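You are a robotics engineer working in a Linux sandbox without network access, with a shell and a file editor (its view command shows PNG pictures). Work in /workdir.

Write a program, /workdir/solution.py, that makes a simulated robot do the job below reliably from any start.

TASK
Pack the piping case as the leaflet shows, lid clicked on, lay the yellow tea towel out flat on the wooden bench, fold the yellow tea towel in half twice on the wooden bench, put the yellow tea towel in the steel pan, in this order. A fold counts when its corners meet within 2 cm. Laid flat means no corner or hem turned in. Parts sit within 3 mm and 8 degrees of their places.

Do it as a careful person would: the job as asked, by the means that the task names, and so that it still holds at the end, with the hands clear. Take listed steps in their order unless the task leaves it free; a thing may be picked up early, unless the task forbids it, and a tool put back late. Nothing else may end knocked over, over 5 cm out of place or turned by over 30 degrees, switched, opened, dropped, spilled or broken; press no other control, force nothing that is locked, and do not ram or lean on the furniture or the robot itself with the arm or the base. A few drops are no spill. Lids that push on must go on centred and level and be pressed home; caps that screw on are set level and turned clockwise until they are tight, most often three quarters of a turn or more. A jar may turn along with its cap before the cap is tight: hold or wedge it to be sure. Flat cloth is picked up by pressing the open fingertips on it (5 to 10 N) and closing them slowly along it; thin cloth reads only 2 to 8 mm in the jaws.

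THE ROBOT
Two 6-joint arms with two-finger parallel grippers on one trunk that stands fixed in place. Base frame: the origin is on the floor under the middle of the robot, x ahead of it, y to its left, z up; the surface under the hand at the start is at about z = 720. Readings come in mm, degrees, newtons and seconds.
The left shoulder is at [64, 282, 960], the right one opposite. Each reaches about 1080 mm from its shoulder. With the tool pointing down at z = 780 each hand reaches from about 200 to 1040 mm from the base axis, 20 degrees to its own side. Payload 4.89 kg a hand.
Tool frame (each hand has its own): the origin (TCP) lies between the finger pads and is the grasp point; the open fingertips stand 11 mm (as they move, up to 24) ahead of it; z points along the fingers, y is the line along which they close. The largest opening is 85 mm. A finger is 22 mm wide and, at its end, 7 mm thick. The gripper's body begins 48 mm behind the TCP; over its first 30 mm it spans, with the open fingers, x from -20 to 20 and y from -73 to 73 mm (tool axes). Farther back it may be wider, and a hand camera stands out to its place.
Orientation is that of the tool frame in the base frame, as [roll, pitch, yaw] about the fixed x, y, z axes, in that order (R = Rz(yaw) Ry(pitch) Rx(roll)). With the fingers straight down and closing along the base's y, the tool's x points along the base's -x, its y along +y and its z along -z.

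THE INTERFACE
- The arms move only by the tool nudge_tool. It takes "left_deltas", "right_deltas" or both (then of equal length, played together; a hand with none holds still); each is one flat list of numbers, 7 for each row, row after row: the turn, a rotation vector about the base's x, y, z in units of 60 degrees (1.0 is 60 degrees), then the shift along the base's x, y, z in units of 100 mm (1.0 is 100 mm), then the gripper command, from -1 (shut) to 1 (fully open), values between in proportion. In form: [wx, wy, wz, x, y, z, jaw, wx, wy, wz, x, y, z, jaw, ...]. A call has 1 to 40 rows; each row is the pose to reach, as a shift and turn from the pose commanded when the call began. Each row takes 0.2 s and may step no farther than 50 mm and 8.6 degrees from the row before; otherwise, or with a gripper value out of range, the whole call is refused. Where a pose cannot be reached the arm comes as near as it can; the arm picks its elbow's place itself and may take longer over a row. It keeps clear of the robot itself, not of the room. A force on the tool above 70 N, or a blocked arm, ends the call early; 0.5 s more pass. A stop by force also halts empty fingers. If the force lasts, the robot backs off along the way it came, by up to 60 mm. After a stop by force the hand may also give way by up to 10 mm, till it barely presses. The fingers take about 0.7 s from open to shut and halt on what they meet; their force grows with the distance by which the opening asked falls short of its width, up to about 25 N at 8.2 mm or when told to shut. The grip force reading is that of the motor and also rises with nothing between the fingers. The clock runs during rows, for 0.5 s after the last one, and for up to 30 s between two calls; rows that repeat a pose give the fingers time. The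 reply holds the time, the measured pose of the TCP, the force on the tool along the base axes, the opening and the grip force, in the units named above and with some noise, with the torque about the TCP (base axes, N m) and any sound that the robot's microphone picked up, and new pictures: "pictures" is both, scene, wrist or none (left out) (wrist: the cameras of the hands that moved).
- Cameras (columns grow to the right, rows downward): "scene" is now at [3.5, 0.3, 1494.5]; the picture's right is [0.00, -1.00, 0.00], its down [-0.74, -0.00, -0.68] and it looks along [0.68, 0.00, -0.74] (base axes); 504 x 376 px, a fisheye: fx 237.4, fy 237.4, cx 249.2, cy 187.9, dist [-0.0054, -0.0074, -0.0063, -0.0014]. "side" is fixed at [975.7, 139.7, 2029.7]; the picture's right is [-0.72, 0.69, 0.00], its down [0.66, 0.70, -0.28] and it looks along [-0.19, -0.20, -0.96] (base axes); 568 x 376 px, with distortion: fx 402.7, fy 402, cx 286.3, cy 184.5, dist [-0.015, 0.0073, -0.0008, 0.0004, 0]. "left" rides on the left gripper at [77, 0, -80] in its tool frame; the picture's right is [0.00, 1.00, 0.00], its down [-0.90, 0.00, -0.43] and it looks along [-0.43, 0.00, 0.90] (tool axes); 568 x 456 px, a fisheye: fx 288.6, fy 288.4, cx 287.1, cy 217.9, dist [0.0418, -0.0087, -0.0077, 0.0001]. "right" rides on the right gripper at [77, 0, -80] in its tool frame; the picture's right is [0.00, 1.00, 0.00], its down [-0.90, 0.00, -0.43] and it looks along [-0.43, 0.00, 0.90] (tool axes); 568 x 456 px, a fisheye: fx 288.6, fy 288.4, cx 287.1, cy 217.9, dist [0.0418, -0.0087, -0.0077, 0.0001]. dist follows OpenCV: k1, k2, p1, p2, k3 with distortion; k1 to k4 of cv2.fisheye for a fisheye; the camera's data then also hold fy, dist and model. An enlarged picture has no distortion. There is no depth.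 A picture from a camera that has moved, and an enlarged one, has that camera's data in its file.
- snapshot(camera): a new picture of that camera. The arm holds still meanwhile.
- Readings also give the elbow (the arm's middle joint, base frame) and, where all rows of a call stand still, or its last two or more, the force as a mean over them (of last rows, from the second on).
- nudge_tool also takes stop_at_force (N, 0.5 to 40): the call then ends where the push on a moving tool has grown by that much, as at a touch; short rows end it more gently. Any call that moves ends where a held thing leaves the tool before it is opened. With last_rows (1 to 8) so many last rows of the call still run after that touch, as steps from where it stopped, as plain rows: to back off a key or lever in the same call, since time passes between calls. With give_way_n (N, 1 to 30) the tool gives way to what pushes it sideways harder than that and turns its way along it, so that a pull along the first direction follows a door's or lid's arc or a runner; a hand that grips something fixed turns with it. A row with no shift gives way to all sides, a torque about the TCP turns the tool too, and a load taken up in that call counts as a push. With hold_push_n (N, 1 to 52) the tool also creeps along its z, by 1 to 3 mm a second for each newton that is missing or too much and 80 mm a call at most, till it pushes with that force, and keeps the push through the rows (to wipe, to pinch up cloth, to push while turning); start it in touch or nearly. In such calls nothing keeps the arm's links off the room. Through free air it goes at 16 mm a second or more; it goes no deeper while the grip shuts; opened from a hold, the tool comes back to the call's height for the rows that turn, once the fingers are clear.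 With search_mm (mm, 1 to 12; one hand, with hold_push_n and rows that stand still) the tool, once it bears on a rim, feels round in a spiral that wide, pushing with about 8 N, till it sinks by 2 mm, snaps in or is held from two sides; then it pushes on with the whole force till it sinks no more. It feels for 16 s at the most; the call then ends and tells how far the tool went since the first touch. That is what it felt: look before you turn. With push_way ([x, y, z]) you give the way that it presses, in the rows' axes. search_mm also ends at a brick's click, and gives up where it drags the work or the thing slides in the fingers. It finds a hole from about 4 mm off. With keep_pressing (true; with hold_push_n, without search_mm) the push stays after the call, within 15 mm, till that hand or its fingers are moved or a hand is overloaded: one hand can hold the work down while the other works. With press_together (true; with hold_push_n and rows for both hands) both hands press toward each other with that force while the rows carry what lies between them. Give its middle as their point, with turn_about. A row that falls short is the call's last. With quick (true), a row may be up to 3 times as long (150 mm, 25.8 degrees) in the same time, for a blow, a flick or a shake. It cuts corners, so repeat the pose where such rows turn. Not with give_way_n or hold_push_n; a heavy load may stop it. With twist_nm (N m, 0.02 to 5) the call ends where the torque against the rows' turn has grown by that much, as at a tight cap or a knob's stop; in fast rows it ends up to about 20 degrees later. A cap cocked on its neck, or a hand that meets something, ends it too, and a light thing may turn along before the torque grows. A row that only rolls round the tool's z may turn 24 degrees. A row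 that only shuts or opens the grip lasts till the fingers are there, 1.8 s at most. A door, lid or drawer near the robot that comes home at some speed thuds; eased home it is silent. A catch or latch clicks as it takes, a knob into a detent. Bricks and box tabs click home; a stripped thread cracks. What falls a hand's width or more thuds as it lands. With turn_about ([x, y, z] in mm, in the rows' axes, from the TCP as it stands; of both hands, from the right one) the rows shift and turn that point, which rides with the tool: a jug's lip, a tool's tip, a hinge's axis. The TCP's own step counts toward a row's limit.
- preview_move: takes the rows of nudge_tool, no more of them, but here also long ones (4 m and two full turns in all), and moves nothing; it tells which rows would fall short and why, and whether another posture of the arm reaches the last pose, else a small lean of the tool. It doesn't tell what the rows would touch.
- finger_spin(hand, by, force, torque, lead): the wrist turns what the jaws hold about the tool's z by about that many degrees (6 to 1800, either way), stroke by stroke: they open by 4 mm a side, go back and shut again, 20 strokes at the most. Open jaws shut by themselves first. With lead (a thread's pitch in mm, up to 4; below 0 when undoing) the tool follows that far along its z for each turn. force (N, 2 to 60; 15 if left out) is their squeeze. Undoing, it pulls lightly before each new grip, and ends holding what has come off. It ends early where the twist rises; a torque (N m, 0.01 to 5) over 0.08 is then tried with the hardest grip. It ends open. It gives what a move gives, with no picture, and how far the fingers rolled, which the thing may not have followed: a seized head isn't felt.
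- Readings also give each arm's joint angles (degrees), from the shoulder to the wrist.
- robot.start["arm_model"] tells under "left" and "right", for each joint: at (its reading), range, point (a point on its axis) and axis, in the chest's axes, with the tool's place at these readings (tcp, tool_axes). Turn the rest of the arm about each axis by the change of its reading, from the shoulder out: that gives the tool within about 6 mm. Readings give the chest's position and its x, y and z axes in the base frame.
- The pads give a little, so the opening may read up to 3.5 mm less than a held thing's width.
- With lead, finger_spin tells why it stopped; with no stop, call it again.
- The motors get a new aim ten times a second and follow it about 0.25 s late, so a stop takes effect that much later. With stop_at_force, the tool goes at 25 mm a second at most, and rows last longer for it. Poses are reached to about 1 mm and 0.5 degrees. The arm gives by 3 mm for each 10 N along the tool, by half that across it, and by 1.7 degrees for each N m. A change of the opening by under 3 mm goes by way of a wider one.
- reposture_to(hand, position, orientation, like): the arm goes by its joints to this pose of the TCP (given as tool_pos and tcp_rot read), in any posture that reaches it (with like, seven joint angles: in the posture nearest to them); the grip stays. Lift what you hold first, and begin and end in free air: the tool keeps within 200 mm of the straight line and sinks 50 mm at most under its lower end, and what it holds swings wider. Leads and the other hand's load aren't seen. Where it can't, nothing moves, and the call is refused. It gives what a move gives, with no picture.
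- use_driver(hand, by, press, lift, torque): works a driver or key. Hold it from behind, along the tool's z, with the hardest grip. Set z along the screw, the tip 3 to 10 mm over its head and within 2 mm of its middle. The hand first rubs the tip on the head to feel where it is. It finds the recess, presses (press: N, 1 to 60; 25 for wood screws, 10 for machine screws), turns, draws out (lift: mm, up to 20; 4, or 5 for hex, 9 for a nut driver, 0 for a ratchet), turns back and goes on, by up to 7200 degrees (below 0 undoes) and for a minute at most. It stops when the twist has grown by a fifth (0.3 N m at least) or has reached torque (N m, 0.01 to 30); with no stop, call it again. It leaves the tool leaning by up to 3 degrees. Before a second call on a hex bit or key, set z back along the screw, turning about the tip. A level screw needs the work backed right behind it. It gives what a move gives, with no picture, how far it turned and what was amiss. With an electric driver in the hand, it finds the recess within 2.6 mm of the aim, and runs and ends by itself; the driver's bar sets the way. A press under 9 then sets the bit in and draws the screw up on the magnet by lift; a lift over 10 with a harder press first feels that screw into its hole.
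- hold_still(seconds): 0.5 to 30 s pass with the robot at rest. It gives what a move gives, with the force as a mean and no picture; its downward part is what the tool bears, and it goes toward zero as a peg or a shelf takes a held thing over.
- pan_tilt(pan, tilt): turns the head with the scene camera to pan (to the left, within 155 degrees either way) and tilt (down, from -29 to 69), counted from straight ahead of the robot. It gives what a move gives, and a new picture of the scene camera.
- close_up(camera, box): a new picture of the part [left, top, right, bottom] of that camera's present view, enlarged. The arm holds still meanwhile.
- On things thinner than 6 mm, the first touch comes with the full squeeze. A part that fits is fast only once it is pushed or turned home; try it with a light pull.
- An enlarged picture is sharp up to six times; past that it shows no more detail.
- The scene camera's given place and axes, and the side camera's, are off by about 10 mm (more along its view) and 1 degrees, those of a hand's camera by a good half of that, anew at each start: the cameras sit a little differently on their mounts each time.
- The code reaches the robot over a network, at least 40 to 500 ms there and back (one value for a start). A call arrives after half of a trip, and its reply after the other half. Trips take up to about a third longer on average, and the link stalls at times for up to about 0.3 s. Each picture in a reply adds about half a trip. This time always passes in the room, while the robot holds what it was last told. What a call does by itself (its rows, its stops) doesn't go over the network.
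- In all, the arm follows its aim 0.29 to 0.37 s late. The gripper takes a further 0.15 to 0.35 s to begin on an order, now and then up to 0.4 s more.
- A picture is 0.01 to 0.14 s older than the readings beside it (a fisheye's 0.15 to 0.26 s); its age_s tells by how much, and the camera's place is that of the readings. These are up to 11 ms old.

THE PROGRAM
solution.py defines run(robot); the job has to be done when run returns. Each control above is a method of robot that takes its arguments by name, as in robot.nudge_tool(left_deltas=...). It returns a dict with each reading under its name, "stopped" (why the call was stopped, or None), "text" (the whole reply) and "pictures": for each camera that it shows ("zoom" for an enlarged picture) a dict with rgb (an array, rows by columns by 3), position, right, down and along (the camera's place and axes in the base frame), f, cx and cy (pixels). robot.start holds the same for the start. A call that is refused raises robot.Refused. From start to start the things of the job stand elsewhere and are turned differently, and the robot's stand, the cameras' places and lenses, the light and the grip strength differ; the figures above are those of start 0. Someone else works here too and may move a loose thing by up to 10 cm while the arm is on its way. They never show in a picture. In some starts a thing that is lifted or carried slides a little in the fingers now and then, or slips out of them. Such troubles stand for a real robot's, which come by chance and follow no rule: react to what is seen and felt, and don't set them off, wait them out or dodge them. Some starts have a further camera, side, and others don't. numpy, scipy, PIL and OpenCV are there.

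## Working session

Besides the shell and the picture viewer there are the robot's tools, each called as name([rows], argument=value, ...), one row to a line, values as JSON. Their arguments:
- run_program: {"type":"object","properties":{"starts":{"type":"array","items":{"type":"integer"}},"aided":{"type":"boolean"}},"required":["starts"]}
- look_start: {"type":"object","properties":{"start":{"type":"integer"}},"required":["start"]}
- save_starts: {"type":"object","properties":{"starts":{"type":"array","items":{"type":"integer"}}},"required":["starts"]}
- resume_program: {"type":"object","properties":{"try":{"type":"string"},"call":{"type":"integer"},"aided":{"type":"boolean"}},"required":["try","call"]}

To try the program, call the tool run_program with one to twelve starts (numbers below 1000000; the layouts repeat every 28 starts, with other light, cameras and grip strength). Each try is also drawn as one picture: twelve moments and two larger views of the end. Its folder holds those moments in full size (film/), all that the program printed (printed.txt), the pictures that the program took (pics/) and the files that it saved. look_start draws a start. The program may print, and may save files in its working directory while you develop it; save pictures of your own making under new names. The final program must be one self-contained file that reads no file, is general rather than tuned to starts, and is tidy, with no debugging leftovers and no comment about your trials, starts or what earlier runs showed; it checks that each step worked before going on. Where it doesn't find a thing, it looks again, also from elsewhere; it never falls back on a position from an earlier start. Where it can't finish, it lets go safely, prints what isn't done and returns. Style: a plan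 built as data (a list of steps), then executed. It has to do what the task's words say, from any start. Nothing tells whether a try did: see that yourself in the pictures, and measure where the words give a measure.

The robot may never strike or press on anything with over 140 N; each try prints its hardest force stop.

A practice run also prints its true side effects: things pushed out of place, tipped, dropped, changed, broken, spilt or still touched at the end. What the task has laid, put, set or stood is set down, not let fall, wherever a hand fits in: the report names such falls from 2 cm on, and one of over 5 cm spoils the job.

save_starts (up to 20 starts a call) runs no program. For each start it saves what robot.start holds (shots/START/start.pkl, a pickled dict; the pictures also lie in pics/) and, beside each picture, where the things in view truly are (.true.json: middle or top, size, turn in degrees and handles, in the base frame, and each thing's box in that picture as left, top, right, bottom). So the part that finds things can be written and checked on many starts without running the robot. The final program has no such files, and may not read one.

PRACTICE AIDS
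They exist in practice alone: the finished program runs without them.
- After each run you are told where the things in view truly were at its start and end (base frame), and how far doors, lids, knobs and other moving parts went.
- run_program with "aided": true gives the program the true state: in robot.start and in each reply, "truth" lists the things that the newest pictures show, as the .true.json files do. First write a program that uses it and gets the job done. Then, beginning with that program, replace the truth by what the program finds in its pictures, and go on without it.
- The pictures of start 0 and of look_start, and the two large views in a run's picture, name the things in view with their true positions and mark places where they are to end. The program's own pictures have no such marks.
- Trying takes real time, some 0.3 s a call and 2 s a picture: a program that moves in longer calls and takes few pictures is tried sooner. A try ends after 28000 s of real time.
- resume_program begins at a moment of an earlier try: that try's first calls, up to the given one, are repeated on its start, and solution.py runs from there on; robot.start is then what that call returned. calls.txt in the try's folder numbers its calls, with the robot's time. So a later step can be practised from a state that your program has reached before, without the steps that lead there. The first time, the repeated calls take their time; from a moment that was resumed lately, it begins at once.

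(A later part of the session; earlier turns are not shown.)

View /workdir/view/a.png

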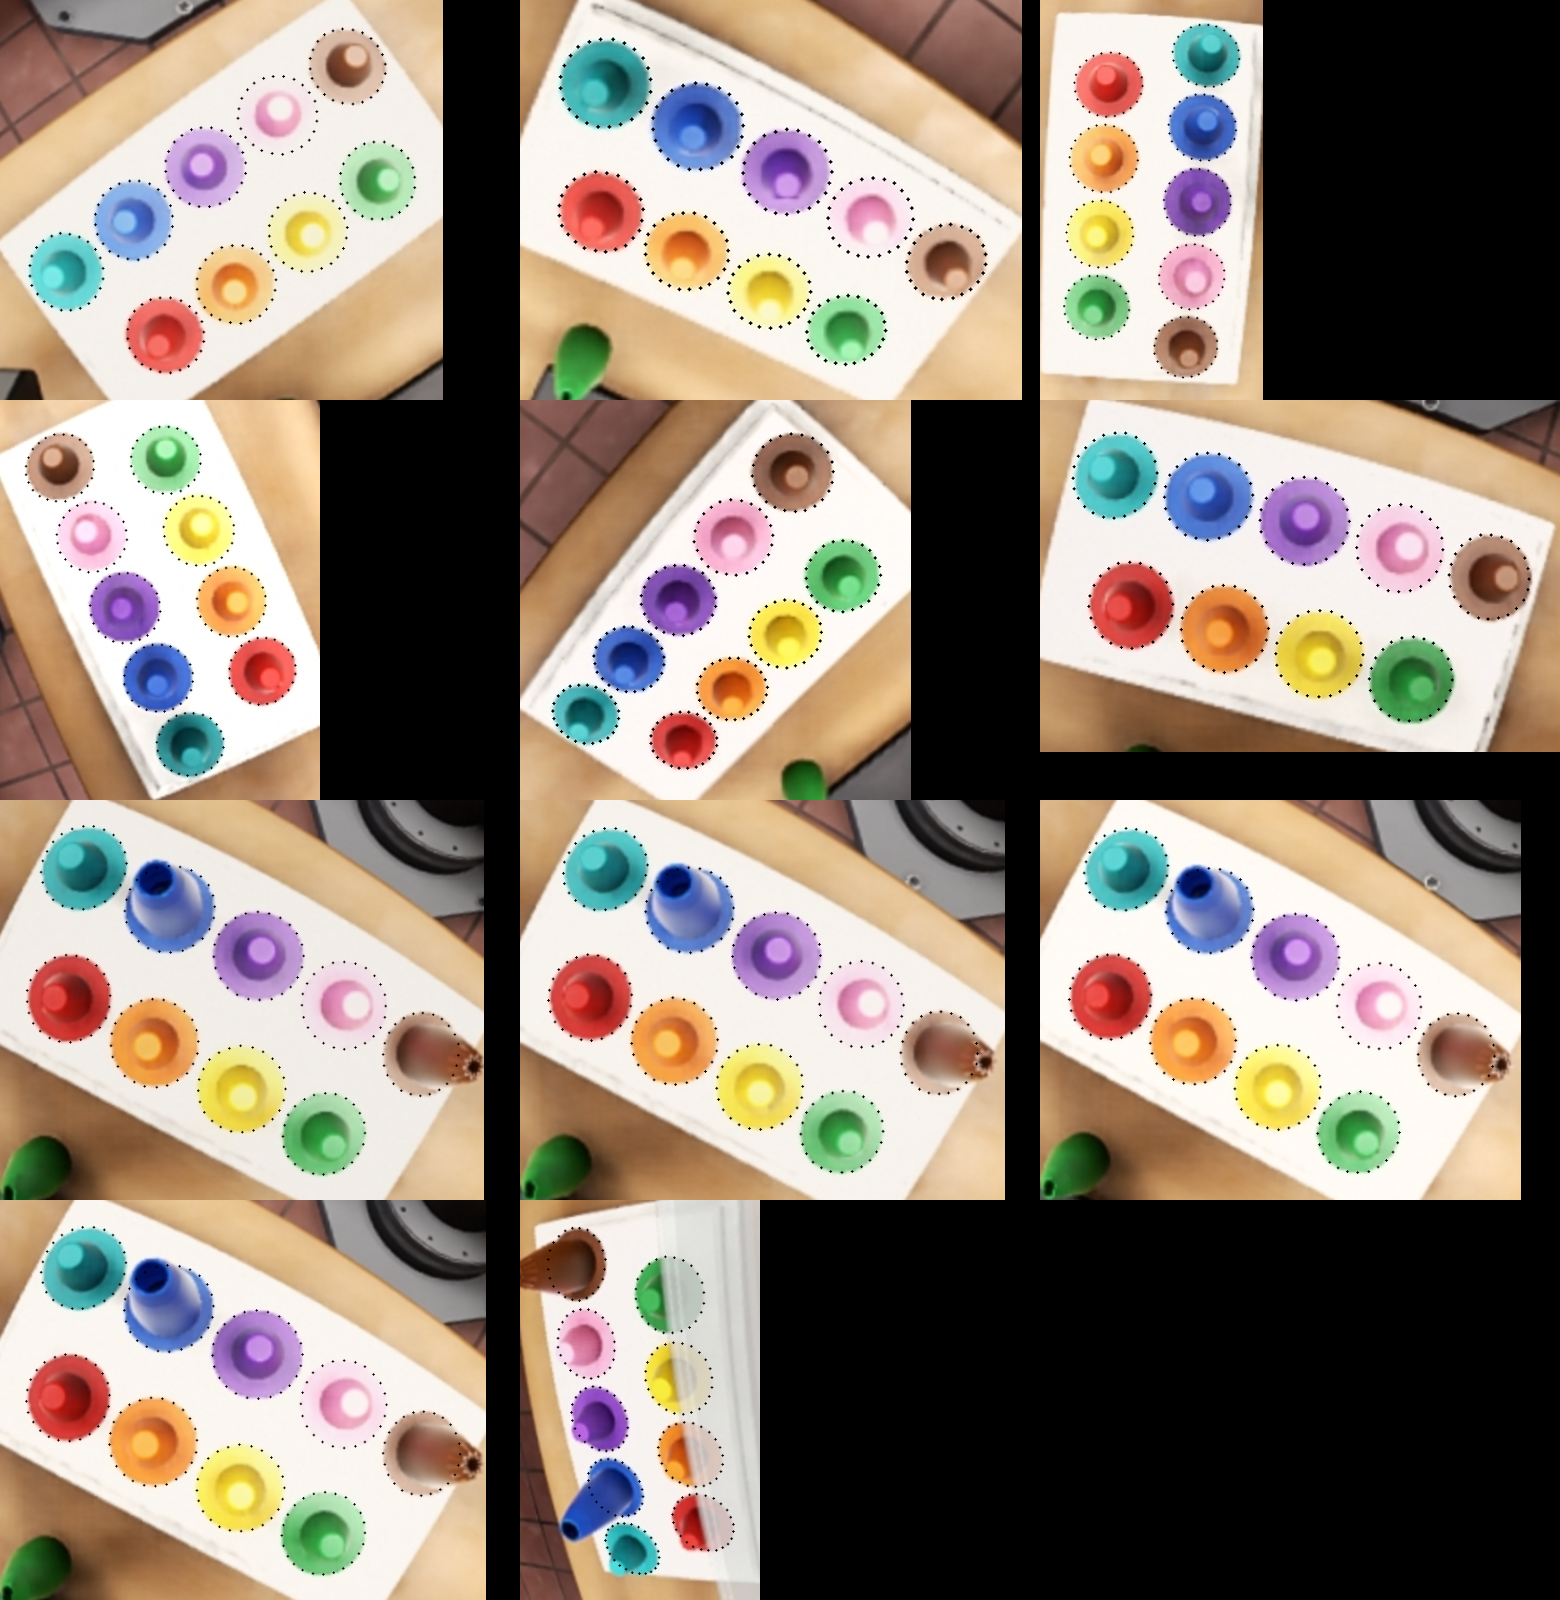

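```bash
cd /workdir; awk '/^===== click/{p=1} /^===== lay the/{p=0} p' runs/030_start142/log.txt | cut -c1-230 | tail -n +151 | grep -v "snaps\|box" | tail -42; cat src/e_cam.py | sed -n 1,75p
```

```text
#191 t411 r610 nudge  l7 [818.4, -39.4, 810.0] F[0.1, -0.7, 1.0] w35.2 g0.0 
#192 t414 r614 nudge  l3 [819.4, -39.2, 811.3] F[-0.33, 0.13, 2.02] w17.0 g0.1 stopped in row 3 (left hand): the held thing left the tool; 
MISSED Dropped('stopped in row 3 (left hand): the held thing left the tool; the commanded pose is now the measured one')
#193 t416 r616 nudge  l3 [819.4, -39.2, 811.3] F[-0.05, -0.03, 0.11] w35.0 g0.0 
#194 t418 r617 nudge  l5 [819.8, -38.3, 855.3] F[-0.8, 0.2, 0.4] w35.0 g0.1 
#195 t423 r621 nudge  l23 [390.0, 589.4, 1129.5] F[-0.4, 0.1, 0.3] w35.0 g0.0 
#196 t426 r623 nudge  r13 [722.6, -774.6, 1050.5] F[-0.6, -0.5, 0.6] w85.2 g0.1 
#198 t429 r626 nudge  r6 [826.1, -774.1, 1041.9] F[0.1, -0.6, 0.1] w85.2 g0.0 
#200 t432 r630 nudge  r12 [866.8, -382.6, 1052.1] F[-0.2, -0.1, -0.1] w85.2 g0.0 
#202 t434 r634 nudge  r6 [720.1, -386.4, 1048.5] F[0.3, -0.3, 1.1] w85.2 g0.1 
#204 t438 r638 nudge  r12 [719.5, -11.5, 1048.2] F[-0.3, 0.0, 0.1] w85.2 g0.1 
#206 t440 r646 nudge  r6 [820.1, -15.4, 1043.0] F[0.3, -0.1, 0.9] w85.2 g0.0 
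#208 t445 r657 nudge  r10 [607.3, -82.0, 859.2] F[0.2, 0.1, -0.7] w85.2 g0.0 
#210 t447 r661 nudge  r2 [607.0, -80.5, 859.0] F[1.1, 0.1, -0.5] w85.2 g0.1 
#212 t453 r676 nudge  r2 [608.2, -84.5, 839.8] F[0.3, 0.1, 0.1] w85.2 g0.1 
  casefit [ 0.3 -1.2  0.5] 0.89 0.91
#214 t457 r682 nudge  r13 [861.3, -83.5, 891.5] F[-0.6, -0.3, 1.0] w85.2 g0.1 
#216 t462 r692 nudge  r21 [389.5, -588.9, 1129.8] F[0.3, -0.5, 0.3] w85.2 g0.1 
#217 t467 r700 nudge  l23 [837.3, 15.8, 893.4] F[-0.8, -0.8, -0.2] w85.2 g0.0 
  lidfit [-2.2  0.8 -0.9  1.1 -0.5  0.3] 0.52 0.97
LIDPLAN left [ 0.  0. -1.] 15.0 0
#219 t473 r711 nudge  l24 [818.8, -43.5, 854.5] F[-0.3, 0.2, -0.5] w34.9 g0.1 
  lidfit [ 2.9  0.4  0.5 -1.1  0.9 -0.1] 0.89 0.77
#221 t475 r715 nudge  l1 [817.8, -39.9, 843.0] F[0.0, 0.0, -0.6] w34.9 g0.1 
#222 t477 r719 nudge  l7 [818.1, -39.9, 810.8] F[0.3, -0.4, 0.3] w34.9 g0.1 
#223 t478 r721 nudge  l3 [818.2, -39.9, 811.3] F[-0.09, 0.11, 0.39] w16.3 g0.0 
#224 t480 r727 nudge  l3 [818.2, -40.1, 811.2] F[0.52, 0.34, 2.26] w16.1 g31.8 
#225 t482 r730 nudge  l2 [817.0, -40.0, 828.1] F[0.0, 0.0, -1.1] w16.1 g31.9 
#226 t485 r738 nudge  l11 [691.0, -109.0, 871.9] F[0.8, 0.3, -1.8] w16.1 g31.8 
  lidfit [ 0.  0.  0.  0. -0.  0.] 0.2 0.62
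  lidfit [ 2.1  0.  -1.7  0.   2.3  0. ] 0.66 0.62
  casefit [-0.3 -0.1 -0.5] 1.0 0.4
#228 t488 r747 nudge  l9 [557.6, -121.7, 874.7] F[0.6, -0.4, -1.1] w16.1 g31.9 
#229 t490 r751 nudge  l10 [557.2, -120.9, 825.8] F[-0.1, -0.3, -0.7] w16.1 g31.8 
#230 t494 r760 nudge  l14 [556.7, -121.5, 813.8] F[-0.3, -0.8, 0.7] w16.1 g32.0 stopped in row 13 (left hand): the force on the tool changed
  lid touch 3.6
#231 t496 r767 nudge  l10 [557.3, -122.2, 812.9] F[-4.93, 5.71, 34.88] w16.1 g31.6 
#232 t500 r776 nudge  l15 [557.6, -122.7, 812.8] F[-7.57, 8.5, 50.35] w16.1 g31.8 
  lid press 2.6 
MISSED Missed('the lid has not clicked home')
#233 t502 r782 nudge  l6 [556.4, -122.6, 845.2] F[0.4, 0.2, -1.6] w16.1 g32.1 
FAILED Blocked('the left hand has no clear way')
# ---------------------------------------------------------------- pictures

@dataclass
class Sheet:
    """A level grid of pixels: columns along the frame's x, rows along its y."""

    frame: Pose
    size: tuple
    scale: float

    @staticmethod
    def around(centre, size, scale, yaw=0.0):
        return Sheet(Pose(np.array(centre, float), turn(UP, yaw)), size, scale)

    @property
    def shape(self):
        return int(self.size[1] / self.scale), int(self.size[0] / self.scale)

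    def to_base(self, pixels):
        flat = (np.asarray(pixels, float) - (np.array(self.shape[::-1]) - 1) / 2) * self.scale
        return self.frame.p + flat @ self.frame.r[:, :2].T

    def to_pixels(self, points):
        flat = (np.asarray(points, float)[..., :2] - self.frame.p[:2]) @ self.frame.r[:2, :2]
        return flat / self.scale + (np.array(self.shape[::-1]) - 1) / 2

    def points(self):
        return self.to_base(np.dstack(np.meshgrid(np.arange(self.shape[1]), np.arange(self.shape[0]))))


class View:
    """A picture and its camera. `mount` is the camera's measured offset from where it is said to be."""

    def __init__(self, camera, picture, mount):
        self.camera = camera
        self.rgb = np.ascontiguousarray(picture["rgb"])
        axes = np.column_stack([picture["right"], picture["down"], picture["along"]])
        self.given = Pose(np.array(picture["position"], float), Rotation.from_matrix(axes).as_matrix())
        self.focal = np.array([picture["f"], picture.get("fy", picture["f"])], float)
        self.centre = np.array([picture["cx"], picture["cy"]], float)
        self.fisheye = np.array(picture["dist"], float) if picture.get("model") == "fisheye" else None
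        self.remount(mount)
        self.hidden = np.zeros(self.rgb.shape[:2], np.uint8)
        if self.fisheye is not None:
            rows, columns = np.indices(self.hidden.shape)
            self.hidden[np.hypot(columns - self.centre[0], rows - self.centre[1]) > 1.04 * self.focal[0]] = 1
        self.hue, self.saturation, value = cv2.split(cv2.cvtColor(self.rgb.astype(np.float32) / 255, cv2.COLOR_RGB2HSV))
        timber = (abs(self.hue - 31) < 9) & (abs(self.saturation - 0.48) < 0.2) & (value > 0.4)
        plenty = timber.mean() > 0.03
        self.brightness = value / (np.median(value[timber]) if plenty else 0.78)
        self.wood_saturation = np.percentile(self.saturation[timber], 80) if plenty else 0.6

    def remount(self, mount):
        self.pose = self.given.carrying(Pose(mount[:3], rotation(mount[3:])))

    def _bent(self, angle):
        return angle * np.polyval([*self.fisheye[::-1], 1.0], angle ** 2)

    def project(self, points):
        local = self.pose.to_local(points)
        if self.fisheye is None:
            return local[..., :2] / np.maximum(local[..., 2:], 1e-3) * self.focal + self.centre
        aside = np.maximum(np.linalg.norm(local[..., :2], axis=-1, keepdims=True), 1e-9)
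        angle = np.arctan2(aside, local[..., 2:])
        return local[..., :2] / aside * np.where(angle < 1.3, self._bent(angle), 2 * angle) * self.focal + self.centre

    def rays(self, pixels):
        flat = (np.asarray(pixels, float) - self.centre) / self.focal
        if self.fisheye is None:
            local = np.concatenate([flat, np.ones_like(flat[..., :1])], -1)
        else:
            aside = np.maximum(np.linalg.norm(flat, axis=-1, keepdims=True), 1e-9)
            angles = np.linspace(0, 1.3, 400)
            angle = np.interp(aside, self._bent(angles), angles)
            local = np.concatenate([flat / aside * np.sin(angle), np.cos(angle)], -1)
```

```bash
cd /workdir; for r in 030_start140 030_start153 026_start125; do grep -A4 -B3 "lid press" runs/$r/log.txt | cut -c1-150; echo; done; cat dev/bare.py; cat dev/kinall.sh; cat dev/t_kin.py
```

```text
#101 t215 r310 nudge  l13 [588.4, 246.4, 812.3] F[-0.6, 0.5, -1.0] w16.3 g38.1 stopped in row 9 (left hand): the force on the tool changed 
  lid touch 5.7
#102 t218 r318 nudge  l10 [588.6, 244.7, 809.4] F[-8.47, -3.68, 34.48] w16.3 g38.9  heard:snap
  lid press 2.8 snap
#103 t220 r325 nudge  l3 [588.7, 244.7, 809.5] F[-0.23, -0.06, 0.01] w35.1 g0.0 
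#104 t222 r327 nudge  l5 [586.9, 246.0, 836.7] F[-0.2, -0.6, 0.2] w35.1 g0.1 
===== lay the towel out flat
#105 t227 r334 nudge  l17 [391.3, 590.7, 1128.5] F[0.9, 0.9, 0.0] w35.1 g0.0 

#103 t225 r306 nudge  l14 [550.0, 223.4, 811.5] F[0.4, -0.9, 0.4] w16.0 g36.8 stopped in row 11 (left hand): the force on the tool changed
  lid touch 4.6
#104 t228 r310 nudge  l10 [549.8, 222.8, 809.4] F[-11.3, -0.99, 36.22] w16.0 g37.0  heard:snap
  lid press 2.5 snap
#105 t230 r312 nudge  l3 [550.5, 223.1, 809.4] F[0.07, -0.15, 0.3] w35.3 g0.2 
#106 t232 r314 nudge  l5 [550.8, 223.9, 836.6] F[-1.1, -0.3, -0.3] w35.3 g0.1 
===== lay the towel out flat
#107 t237 r318 nudge  l17 [391.0, 590.4, 1128.9] F[0.1, 0.1, 0.5] w35.3 g0.1 

#85 t201 r326 nudge  l14 [552.2, 225.7, 810.7] F[-1.2, -0.1, 1.1] w16.1 g43.7 stopped in row 11 (left hand): the force on the tool changed
  lid touch 5.3
#86 t204 r332 nudge  l10 [552.1, 225.7, 809.4] F[-8.75, 1.61, 35.82] w16.1 g43.7  heard:snap
  lid press 4.0 snap
#87 t206 r336 nudge  l3 [552.2, 225.7, 809.4] F[0.12, 0.04, -0.12] w35.2 g0.1 
#88 t208 r338 nudge  l5 [551.2, 225.5, 835.1] F[-0.9, -0.1, -0.6] w35.2 g0.1 
===== lay the towel out flat
#89 t213 r343 nudge  l17 [390.6, 587.9, 1130.7] F[-0.1, 0.4, -0.4] w35.2 g0.0 

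exec(open('/workdir/dev/lib.py').read())
import re
def log(*a): pass
ims=[];labs=[]
for run in sorted(os.listdir('runs')):
    if not run.startswith(tuple(sys.argv[1:])) or not os.path.exists(f'runs/{run}/shots.jsonl'): continue
    L=open(f'runs/{run}/log.txt').read().split('\n'); rig=None
    for i,l in enumerate(L):
        if l.startswith('GVARY'): op=int(re.search(r'o(\d+)',l)[1])
        if l.startswith('SCHEME'): sch=l
        m=re.match(r'#(\d+)',l)
        if m: n=int(m[1])
        if l.startswith('  BARE'):
            if rig is None: rig=mkrig(run); S={d['n']:d for d in shots(run)}
            d=S[n]; v=mkview(rig,d); a=re.search(r"\((\[.*?\]), (-?\d+)\)",sch); p=np.array(eval(a[1]),float); yaw=float(a[2]); hand=d['camera']
            C=np.array(d['truth']['yellow tea towel']['own_corners']); inward=np.cross(UP,heading(yaw)); inward*=np.sign(inward@(rig.fingertips(hand)-p))
            free=p+heading(yaw)*30-inward*(op/2-8)
            u,w=np.meshgrid(np.arange(-30,110,.6),np.arange(-40,110,.6)); P=free+u[...,None]*inward-w[...,None]*heading(yaw)
            im=v.sample(v.rgb,v.project(P)).copy(); im[~v.sees(P)]//=3
            cv2.rectangle(im,(50,67),(400,400),(0,0,255),1)
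            ims.append(im); labs.append(f"{run[9:]} o{op} w{l.split()[3]} {'LOST' if C[:,2].min()<745 else ''}")
show(ims,6,labs)
#!/bin/bash
# usage: [OPT=-L] kinall.sh N...
export OMP_NUM_THREADS=1 OPENBLAS_NUM_THREADS=1
cd /workdir; printf '%s\n' "$@" | xargs -P2 -n1 timeout 150 python dev/t_kin.py $OPT 2>&1 | tr -d "'," | cut -c1-260 | sort -n
"""offline kinematic test of the towel pipeline with ideal cloth: python dev/t_kin.py N..."""
import sys
VERB='-v' in sys.argv
OUT=[]
V=dict(back=12,hem=45,lean1=50,lean2=48,force2=8.4,step=5.5,open=64,force4=8)
def log(*a):
    OUT.append(' '.join(map(str,a)))
    if VERB: print(*a)
exec(open('/workdir/dev/lib.py').read())
np.set_printoptions(suppress=True,linewidth=200,precision=1)
class KinRobot:
    def __init__(s,n):
        s.start=start(n); s.r=dict(s.start); s.time=0; s.rig=None; s.mingap=999; s.minclear=999; s.layers=0
    def nudge_tool(s,pictures=None,**kw):
        rig=s.rig; r=dict(s.r); tr={}
        for h in HANDS:
            if h+'_deltas' not in kw: continue
            D=np.reshape(kw[h+'_deltas'],(-1,7)); P=rig.pose(h)
            st=np.diff(np.vstack([np.zeros(7),D]),axis=0)
            assert np.linalg.norm(st[:,3:6],axis=1).max()<=.5001 and max(np.linalg.norm(turn_between(rotation(a*60),rotation(b*60))) for a,b in zip(np.vstack([np.zeros(3),D[:-1,:3]]),D[:,:3]))<=8.6,('step',st)
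            tr[h]=[Pose(P.p+d[3:6]*100,rotation(d[:3]*60)@P.r) for d in D]
            if 'stop_at_force' in kw:
                if len([k for k in kw if 'deltas' in k])==2: pass
                else: tr[h]=[q for q in tr[h] if q.advanced(finger_reach(rig.opening[h])).p[2]-11*abs(q.r[2,0])>720] or [P]
        if len(tr)==2 and 'stop_at_force' in kw:
            ok=[k for k in range(len(tr['left'])) if dist(tr['left'][k].advanced(24).p,tr['right'][k].advanced(24).p)<=s.span] or [0]
            tr={h:tr[h][:ok[-1]+1] for h in tr}
        for h in tr:
            J,f,_=rig.arms[h].solve(*stacked(tr[h])); a=rig.arms[h]
            if not ((J>=a.low-[3,3,9,4,8,3])&(J<=a.high+[3,3,9,4,8,3])).all(): log('!! unreachable row',h,np.round(J[~f][0]))
            c=rig.clearance(h,tr[h],ignore=('bench','towel')).min(); s.minclear=min(s.minclear,c)
            if c<6: log('!! close',h,round(c),[n for n in rig.things if n!='towel' and rig.clearance(h,tr[h],ignore=('bench','towel',n)).min()>c+.1],len(tr[h]),np.round(tr[h][-1].p),rig.spread(h))
            Q=tr[h][-1]; w=(np.reshape(kw[h+'_deltas'],(-1,7))[-1,6]+1)*42.5
            r[h+'_tool_pos']=Q.p.tolist(); r[h+'_tcp_rot']=Rotation.from_matrix(Q.r).as_euler('xyz',degrees=True).tolist(); r[h+'_gripper_width']=max(w,{0:2.4,1:4.,2:9.}[s.layers]); r[h+'_finger_force']=25.
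        s.mingap=min(s.mingap,rig.arm_gap(tr).min()); s.time+=.2*len(next(iter(tr.values())))+.8
        r['stopped']=None; r['text']=''; s.r=r; return r
def mkscene(n):
    rb=KinRobot(n); rig=Rig(rb); rb.rig=rig; sc=Scene(rig); T=truth(n); B=T['wooden bench']; yaw=B['yaw']-90; yaw=wrap(yaw,180) if abs(wrap(yaw,180))<44 else 45
    sc.bench=Box.standing(B['top'],yaw,BENCH,719); F=level_frame(at_height(B['top'],720)-heading(yaw)*347.5,yaw)
    t=T['piping case']; sc.things['case']=Box.standing(t['centre'],t['yaw'],CASE,720); sc.set_lid(level_frame(at_height(t['centre'],783),t['yaw']))
    t=T['towel pan']; b=Box.standing(t['top'],t['yaw'],PAN,720); sc.things['pan']=Tray(b.pose,b.size)
    sc.things['board']=Box.standing(F.to_base([314,335,0]),yaw,BOARD,720)
    foot=level_frame(F.to_base([448,70,0]),yaw); face=foot.r@turn([0,1,0],27); sl=265/math.cos(math.radians(27))
    sc.things['leaflet']=Box(Pose(foot.p+face@[10,0,sl/2],face),np.array([20.,480,sl])); sc.things["leaflet's back"]=Box.standing(foot.to_base([158,0,0]),yaw,(70,480,265),720)
    for nm,sd in (('fl',1),('fr',-1)): sc.things[nm]=Box.standing(sc.bench.pose.to_base([0,sd*1005,0]),yaw,(855,800,50),720)
    for h in HANDS:
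        Q=rig.resting_pose(h); rb.r[h+'_tool_pos']=Q.p.tolist(); rb.r[h+'_tcp_rot']=Rotation.from_matrix(Q.r).as_euler('xyz',degrees=True).tolist()
    rig.reading=rb.r
    return rb,rig,sc,T
def mkcloth(sc,polys):
    sh=sc.area(2.0); sh.frame.p[2]=722; m=np.zeros(sh.shape,np.uint8)
    for P in polys: cv2.fillPoly(m,[np.int32(sh.to_pixels(np.array(P))*16)],1,shift=4)
    sc.things['towel']=Cloth(sh,m>0,np.ones(sh.shape,bool),[]); return sc.things['towel']
Cloth.roughness=Cloth.bluntness=lambda *a:1.0
ClothHands.holds_all=lambda *a:True; Folder.pan_has_moved=lambda *a:"-M" in sys.argv
Cloth.edge_on_top=lambda s,c:0.006*((c.point[1]>s.middle[1])==('-L' in sys.argv))
def trial(n):
    rb,rig,sc,T=mkscene(n); H=ClothHands(rig,sc); sp=Spreader(H); fo=Folder(H); state={}
    t=T['yellow tea towel']; c=at_height(t['centre'],722); A=at_height(t['own_corners'][3],722); fr=level_frame(A,bearing(c-A))
    state['polys']=[c+circle(95),fr.to_base([(0,0,0),(90,90,0),(90,-90,0)])]; mkcloth(sc,state['polys'])
    rig.look=lambda cam:'view'; sc.find_towel=lambda v:mkcloth(sc,state['polys']); sc.find_pan=lambda v:True
    H.displacement=lambda *a:np.zeros(3)
    ost=H.stretch
    def stretch(l): rb.span=470 if l>460 else (384 if H.span>300 else 281); ost(l)
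    H.stretch=stretch; olay=H.lay
    def lay(s,speed):
        olay(s,speed); F=s.lay.frame; d=s.hang.drop
        rect=lambda a,b,w:F.to_base([(a,-w/2,0),(b,-w/2,0),(b,w/2,0),(a,w/2,0)])
        if d>450: P=[F.to_base([(0,0,0),(70,70,0),(350,90,0),(350,-90,0),(70,-70,0)])]
        elif d>340: P=[rect(0,418 if s.lay.height<10 else 300,318)]
        elif d==261: P=[rect(0,318 if s.lay.height<10 else 230,418)]
        elif d==232: P=[F.to_base([(0,69*k,0),(225,240*k,0),(225,-230*k,0)]) for k in (1,-1)]
        elif len(s.hang.holds)==2: P=[rect(0,d+15,318 if d>180 else 210)]
        else: P=[sc.things['pan'].pose.to_base([(-75,-100,0),(75,-100,0),(75,100,0),(-75,100,0)])]
        state['polys']=P
    H.lay=lay; t0=time.time(); res='OK'
    try:
        for f in (sp.lay_flat,fo.fold_once,fo.fold_twice,fo.put_in_pan): log('==',f.__name__); rb.layers={'fold_twice':1,'put_in_pan':2}.get(f.__name__,0); f()
    except Failed as e: res=repr(e)+' in '+f.__name__
    except Exception:
        import traceback; res=traceback.format_exc()[-500:]
    return f'{n} {res} cpu{time.time()-t0:.0f} move{rb.time:.0f} gap{rb.mingap:.0f} clear{rb.minclear:.0f} costs {[l.split()[1] for l in OUT if l.startswith("SCHEME")]} {[l for l in OUT if l.startswith(("TROUBLE","!!"))][:2]}'
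for n in [int(a) for a in sys.argv[1:] if a.isdigit()]:
    OUT.clear(); print(trial(n),flush=True); open(f'/tmp/kin{n}.txt','w').write('\n'.join(OUT))
```

```bash
cd /workdir; cat dev/chk.py; python dev/chk.py 030 2>&1 | cut -c1-150 | head -60
```

```text
"""outline measures against true corner gaps"""
import sys,re,glob,numpy as np
R={1:[],2:[],3:[]}
for f in sorted(sum([glob.glob(f'/workdir/runs/{r}_start*/log.txt') for r in sys.argv[1:]],[])):
    stage=''; s=f.split('/')[-2].replace('_start','/')
    for l in open(f):
        if l.startswith('====='): stage=l; pan=False
        if l.startswith('PANMOVED'): pan=True
        m=re.match(r'#(\d+)',l)
        if m: n=m[1]
        if l.startswith('TRUTH watch'): C=np.array(eval(re.search(r'corners (\[\[.*?\]\])',l)[1]),float)
        if l.startswith('FOLD?'):
            a=[np.array(x.split(),float) for x in re.findall(r'\[(.*?)\]',l)]; S=np.sort(a[0]); bl=a[1].max() if len(a)>1 else 0
            k=1 if 'in half' in stage and 'again' not in stage else 3 if pan else 2
            if k==1: gap=max(np.linalg.norm(C[0]-C[1]),np.linalg.norm(C[3]-C[2])); h,w=210,318
            else: gap=max(np.linalg.norm(p-q) for p in C for q in C); h,w=161,210
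            R[k].append((round(gap),s,n,S.astype(int).tolist(),round(np.hypot(2*abs(S[:2]-h).max(),abs(S[2:]-w).max())),round(bl),'pb' if k==2 and 'pan' in stage else ''))
for k in R:
    print('fold',k)
    for r in sorted(R[k]):
        if r[0]<90: print(' ',*r)
fold 1
  4 030/153 258 [210, 214, 319, 319] 8 9 
  4 030/165 372 [208, 210, 317, 321] 5 6 
  5 030/144 478 [209, 210, 318, 319] 2 6 
  7 030/144 305 [210, 211, 316, 317] 3 7 
  8 030/140 178 [209, 213, 313, 318] 8 10 
  11 030/147 378 [207, 213, 316, 319] 6 5 
  23 030/139 338 [209, 210, 314, 330] 12 17 
  30 030/154 244 [207, 210, 317, 320] 6 6 
  33 030/154 536 [198, 211, 304, 319] 28 8 
  47 030/153 571 [206, 224, 319, 349] 42 33 
fold 2
  10 030/140 199 [166, 166, 211, 212] 10 10 
  11 030/147 402 [162, 164, 209, 210] 6 6 
  11 030/165 397 [162, 167, 208, 209] 12 8 
  17 030/153 289 [162, 167, 209, 217] 14 11 
  17 030/154 268 [162, 173, 203, 213] 25 10 
  19 030/154 291 [161, 163, 202, 209] 9 7 pb
  21 030/140 222 [162, 164, 209, 210] 6 14 pb
  28 030/165 445 [164, 164, 202, 214] 10 9 pb
  29 030/153 312 [164, 166, 185, 221] 27 14 pb
  29 030/165 422 [165, 166, 186, 213] 26 11 pb
  31 030/153 333 [161, 165, 187, 218] 24 11 pb
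  42 030/140 243 [157, 165, 210, 214] 9 9 pb
  42 030/140 251 [158, 164, 210, 214] 7 8 pb
  42 030/140 259 [158, 165, 209, 213] 9 9 pb
  50 030/154 574 [152, 184, 208, 230] 50 28 
  56 030/139 370 [160, 170, 195, 215] 23 10 
fold 3
  15 030/154 313 [162, 165, 185, 212] 26 16 
  22 030/165 467 [163, 171, 187, 214] 30 11 
  24 030/153 355 [161, 163, 179, 215] 31 13 
```

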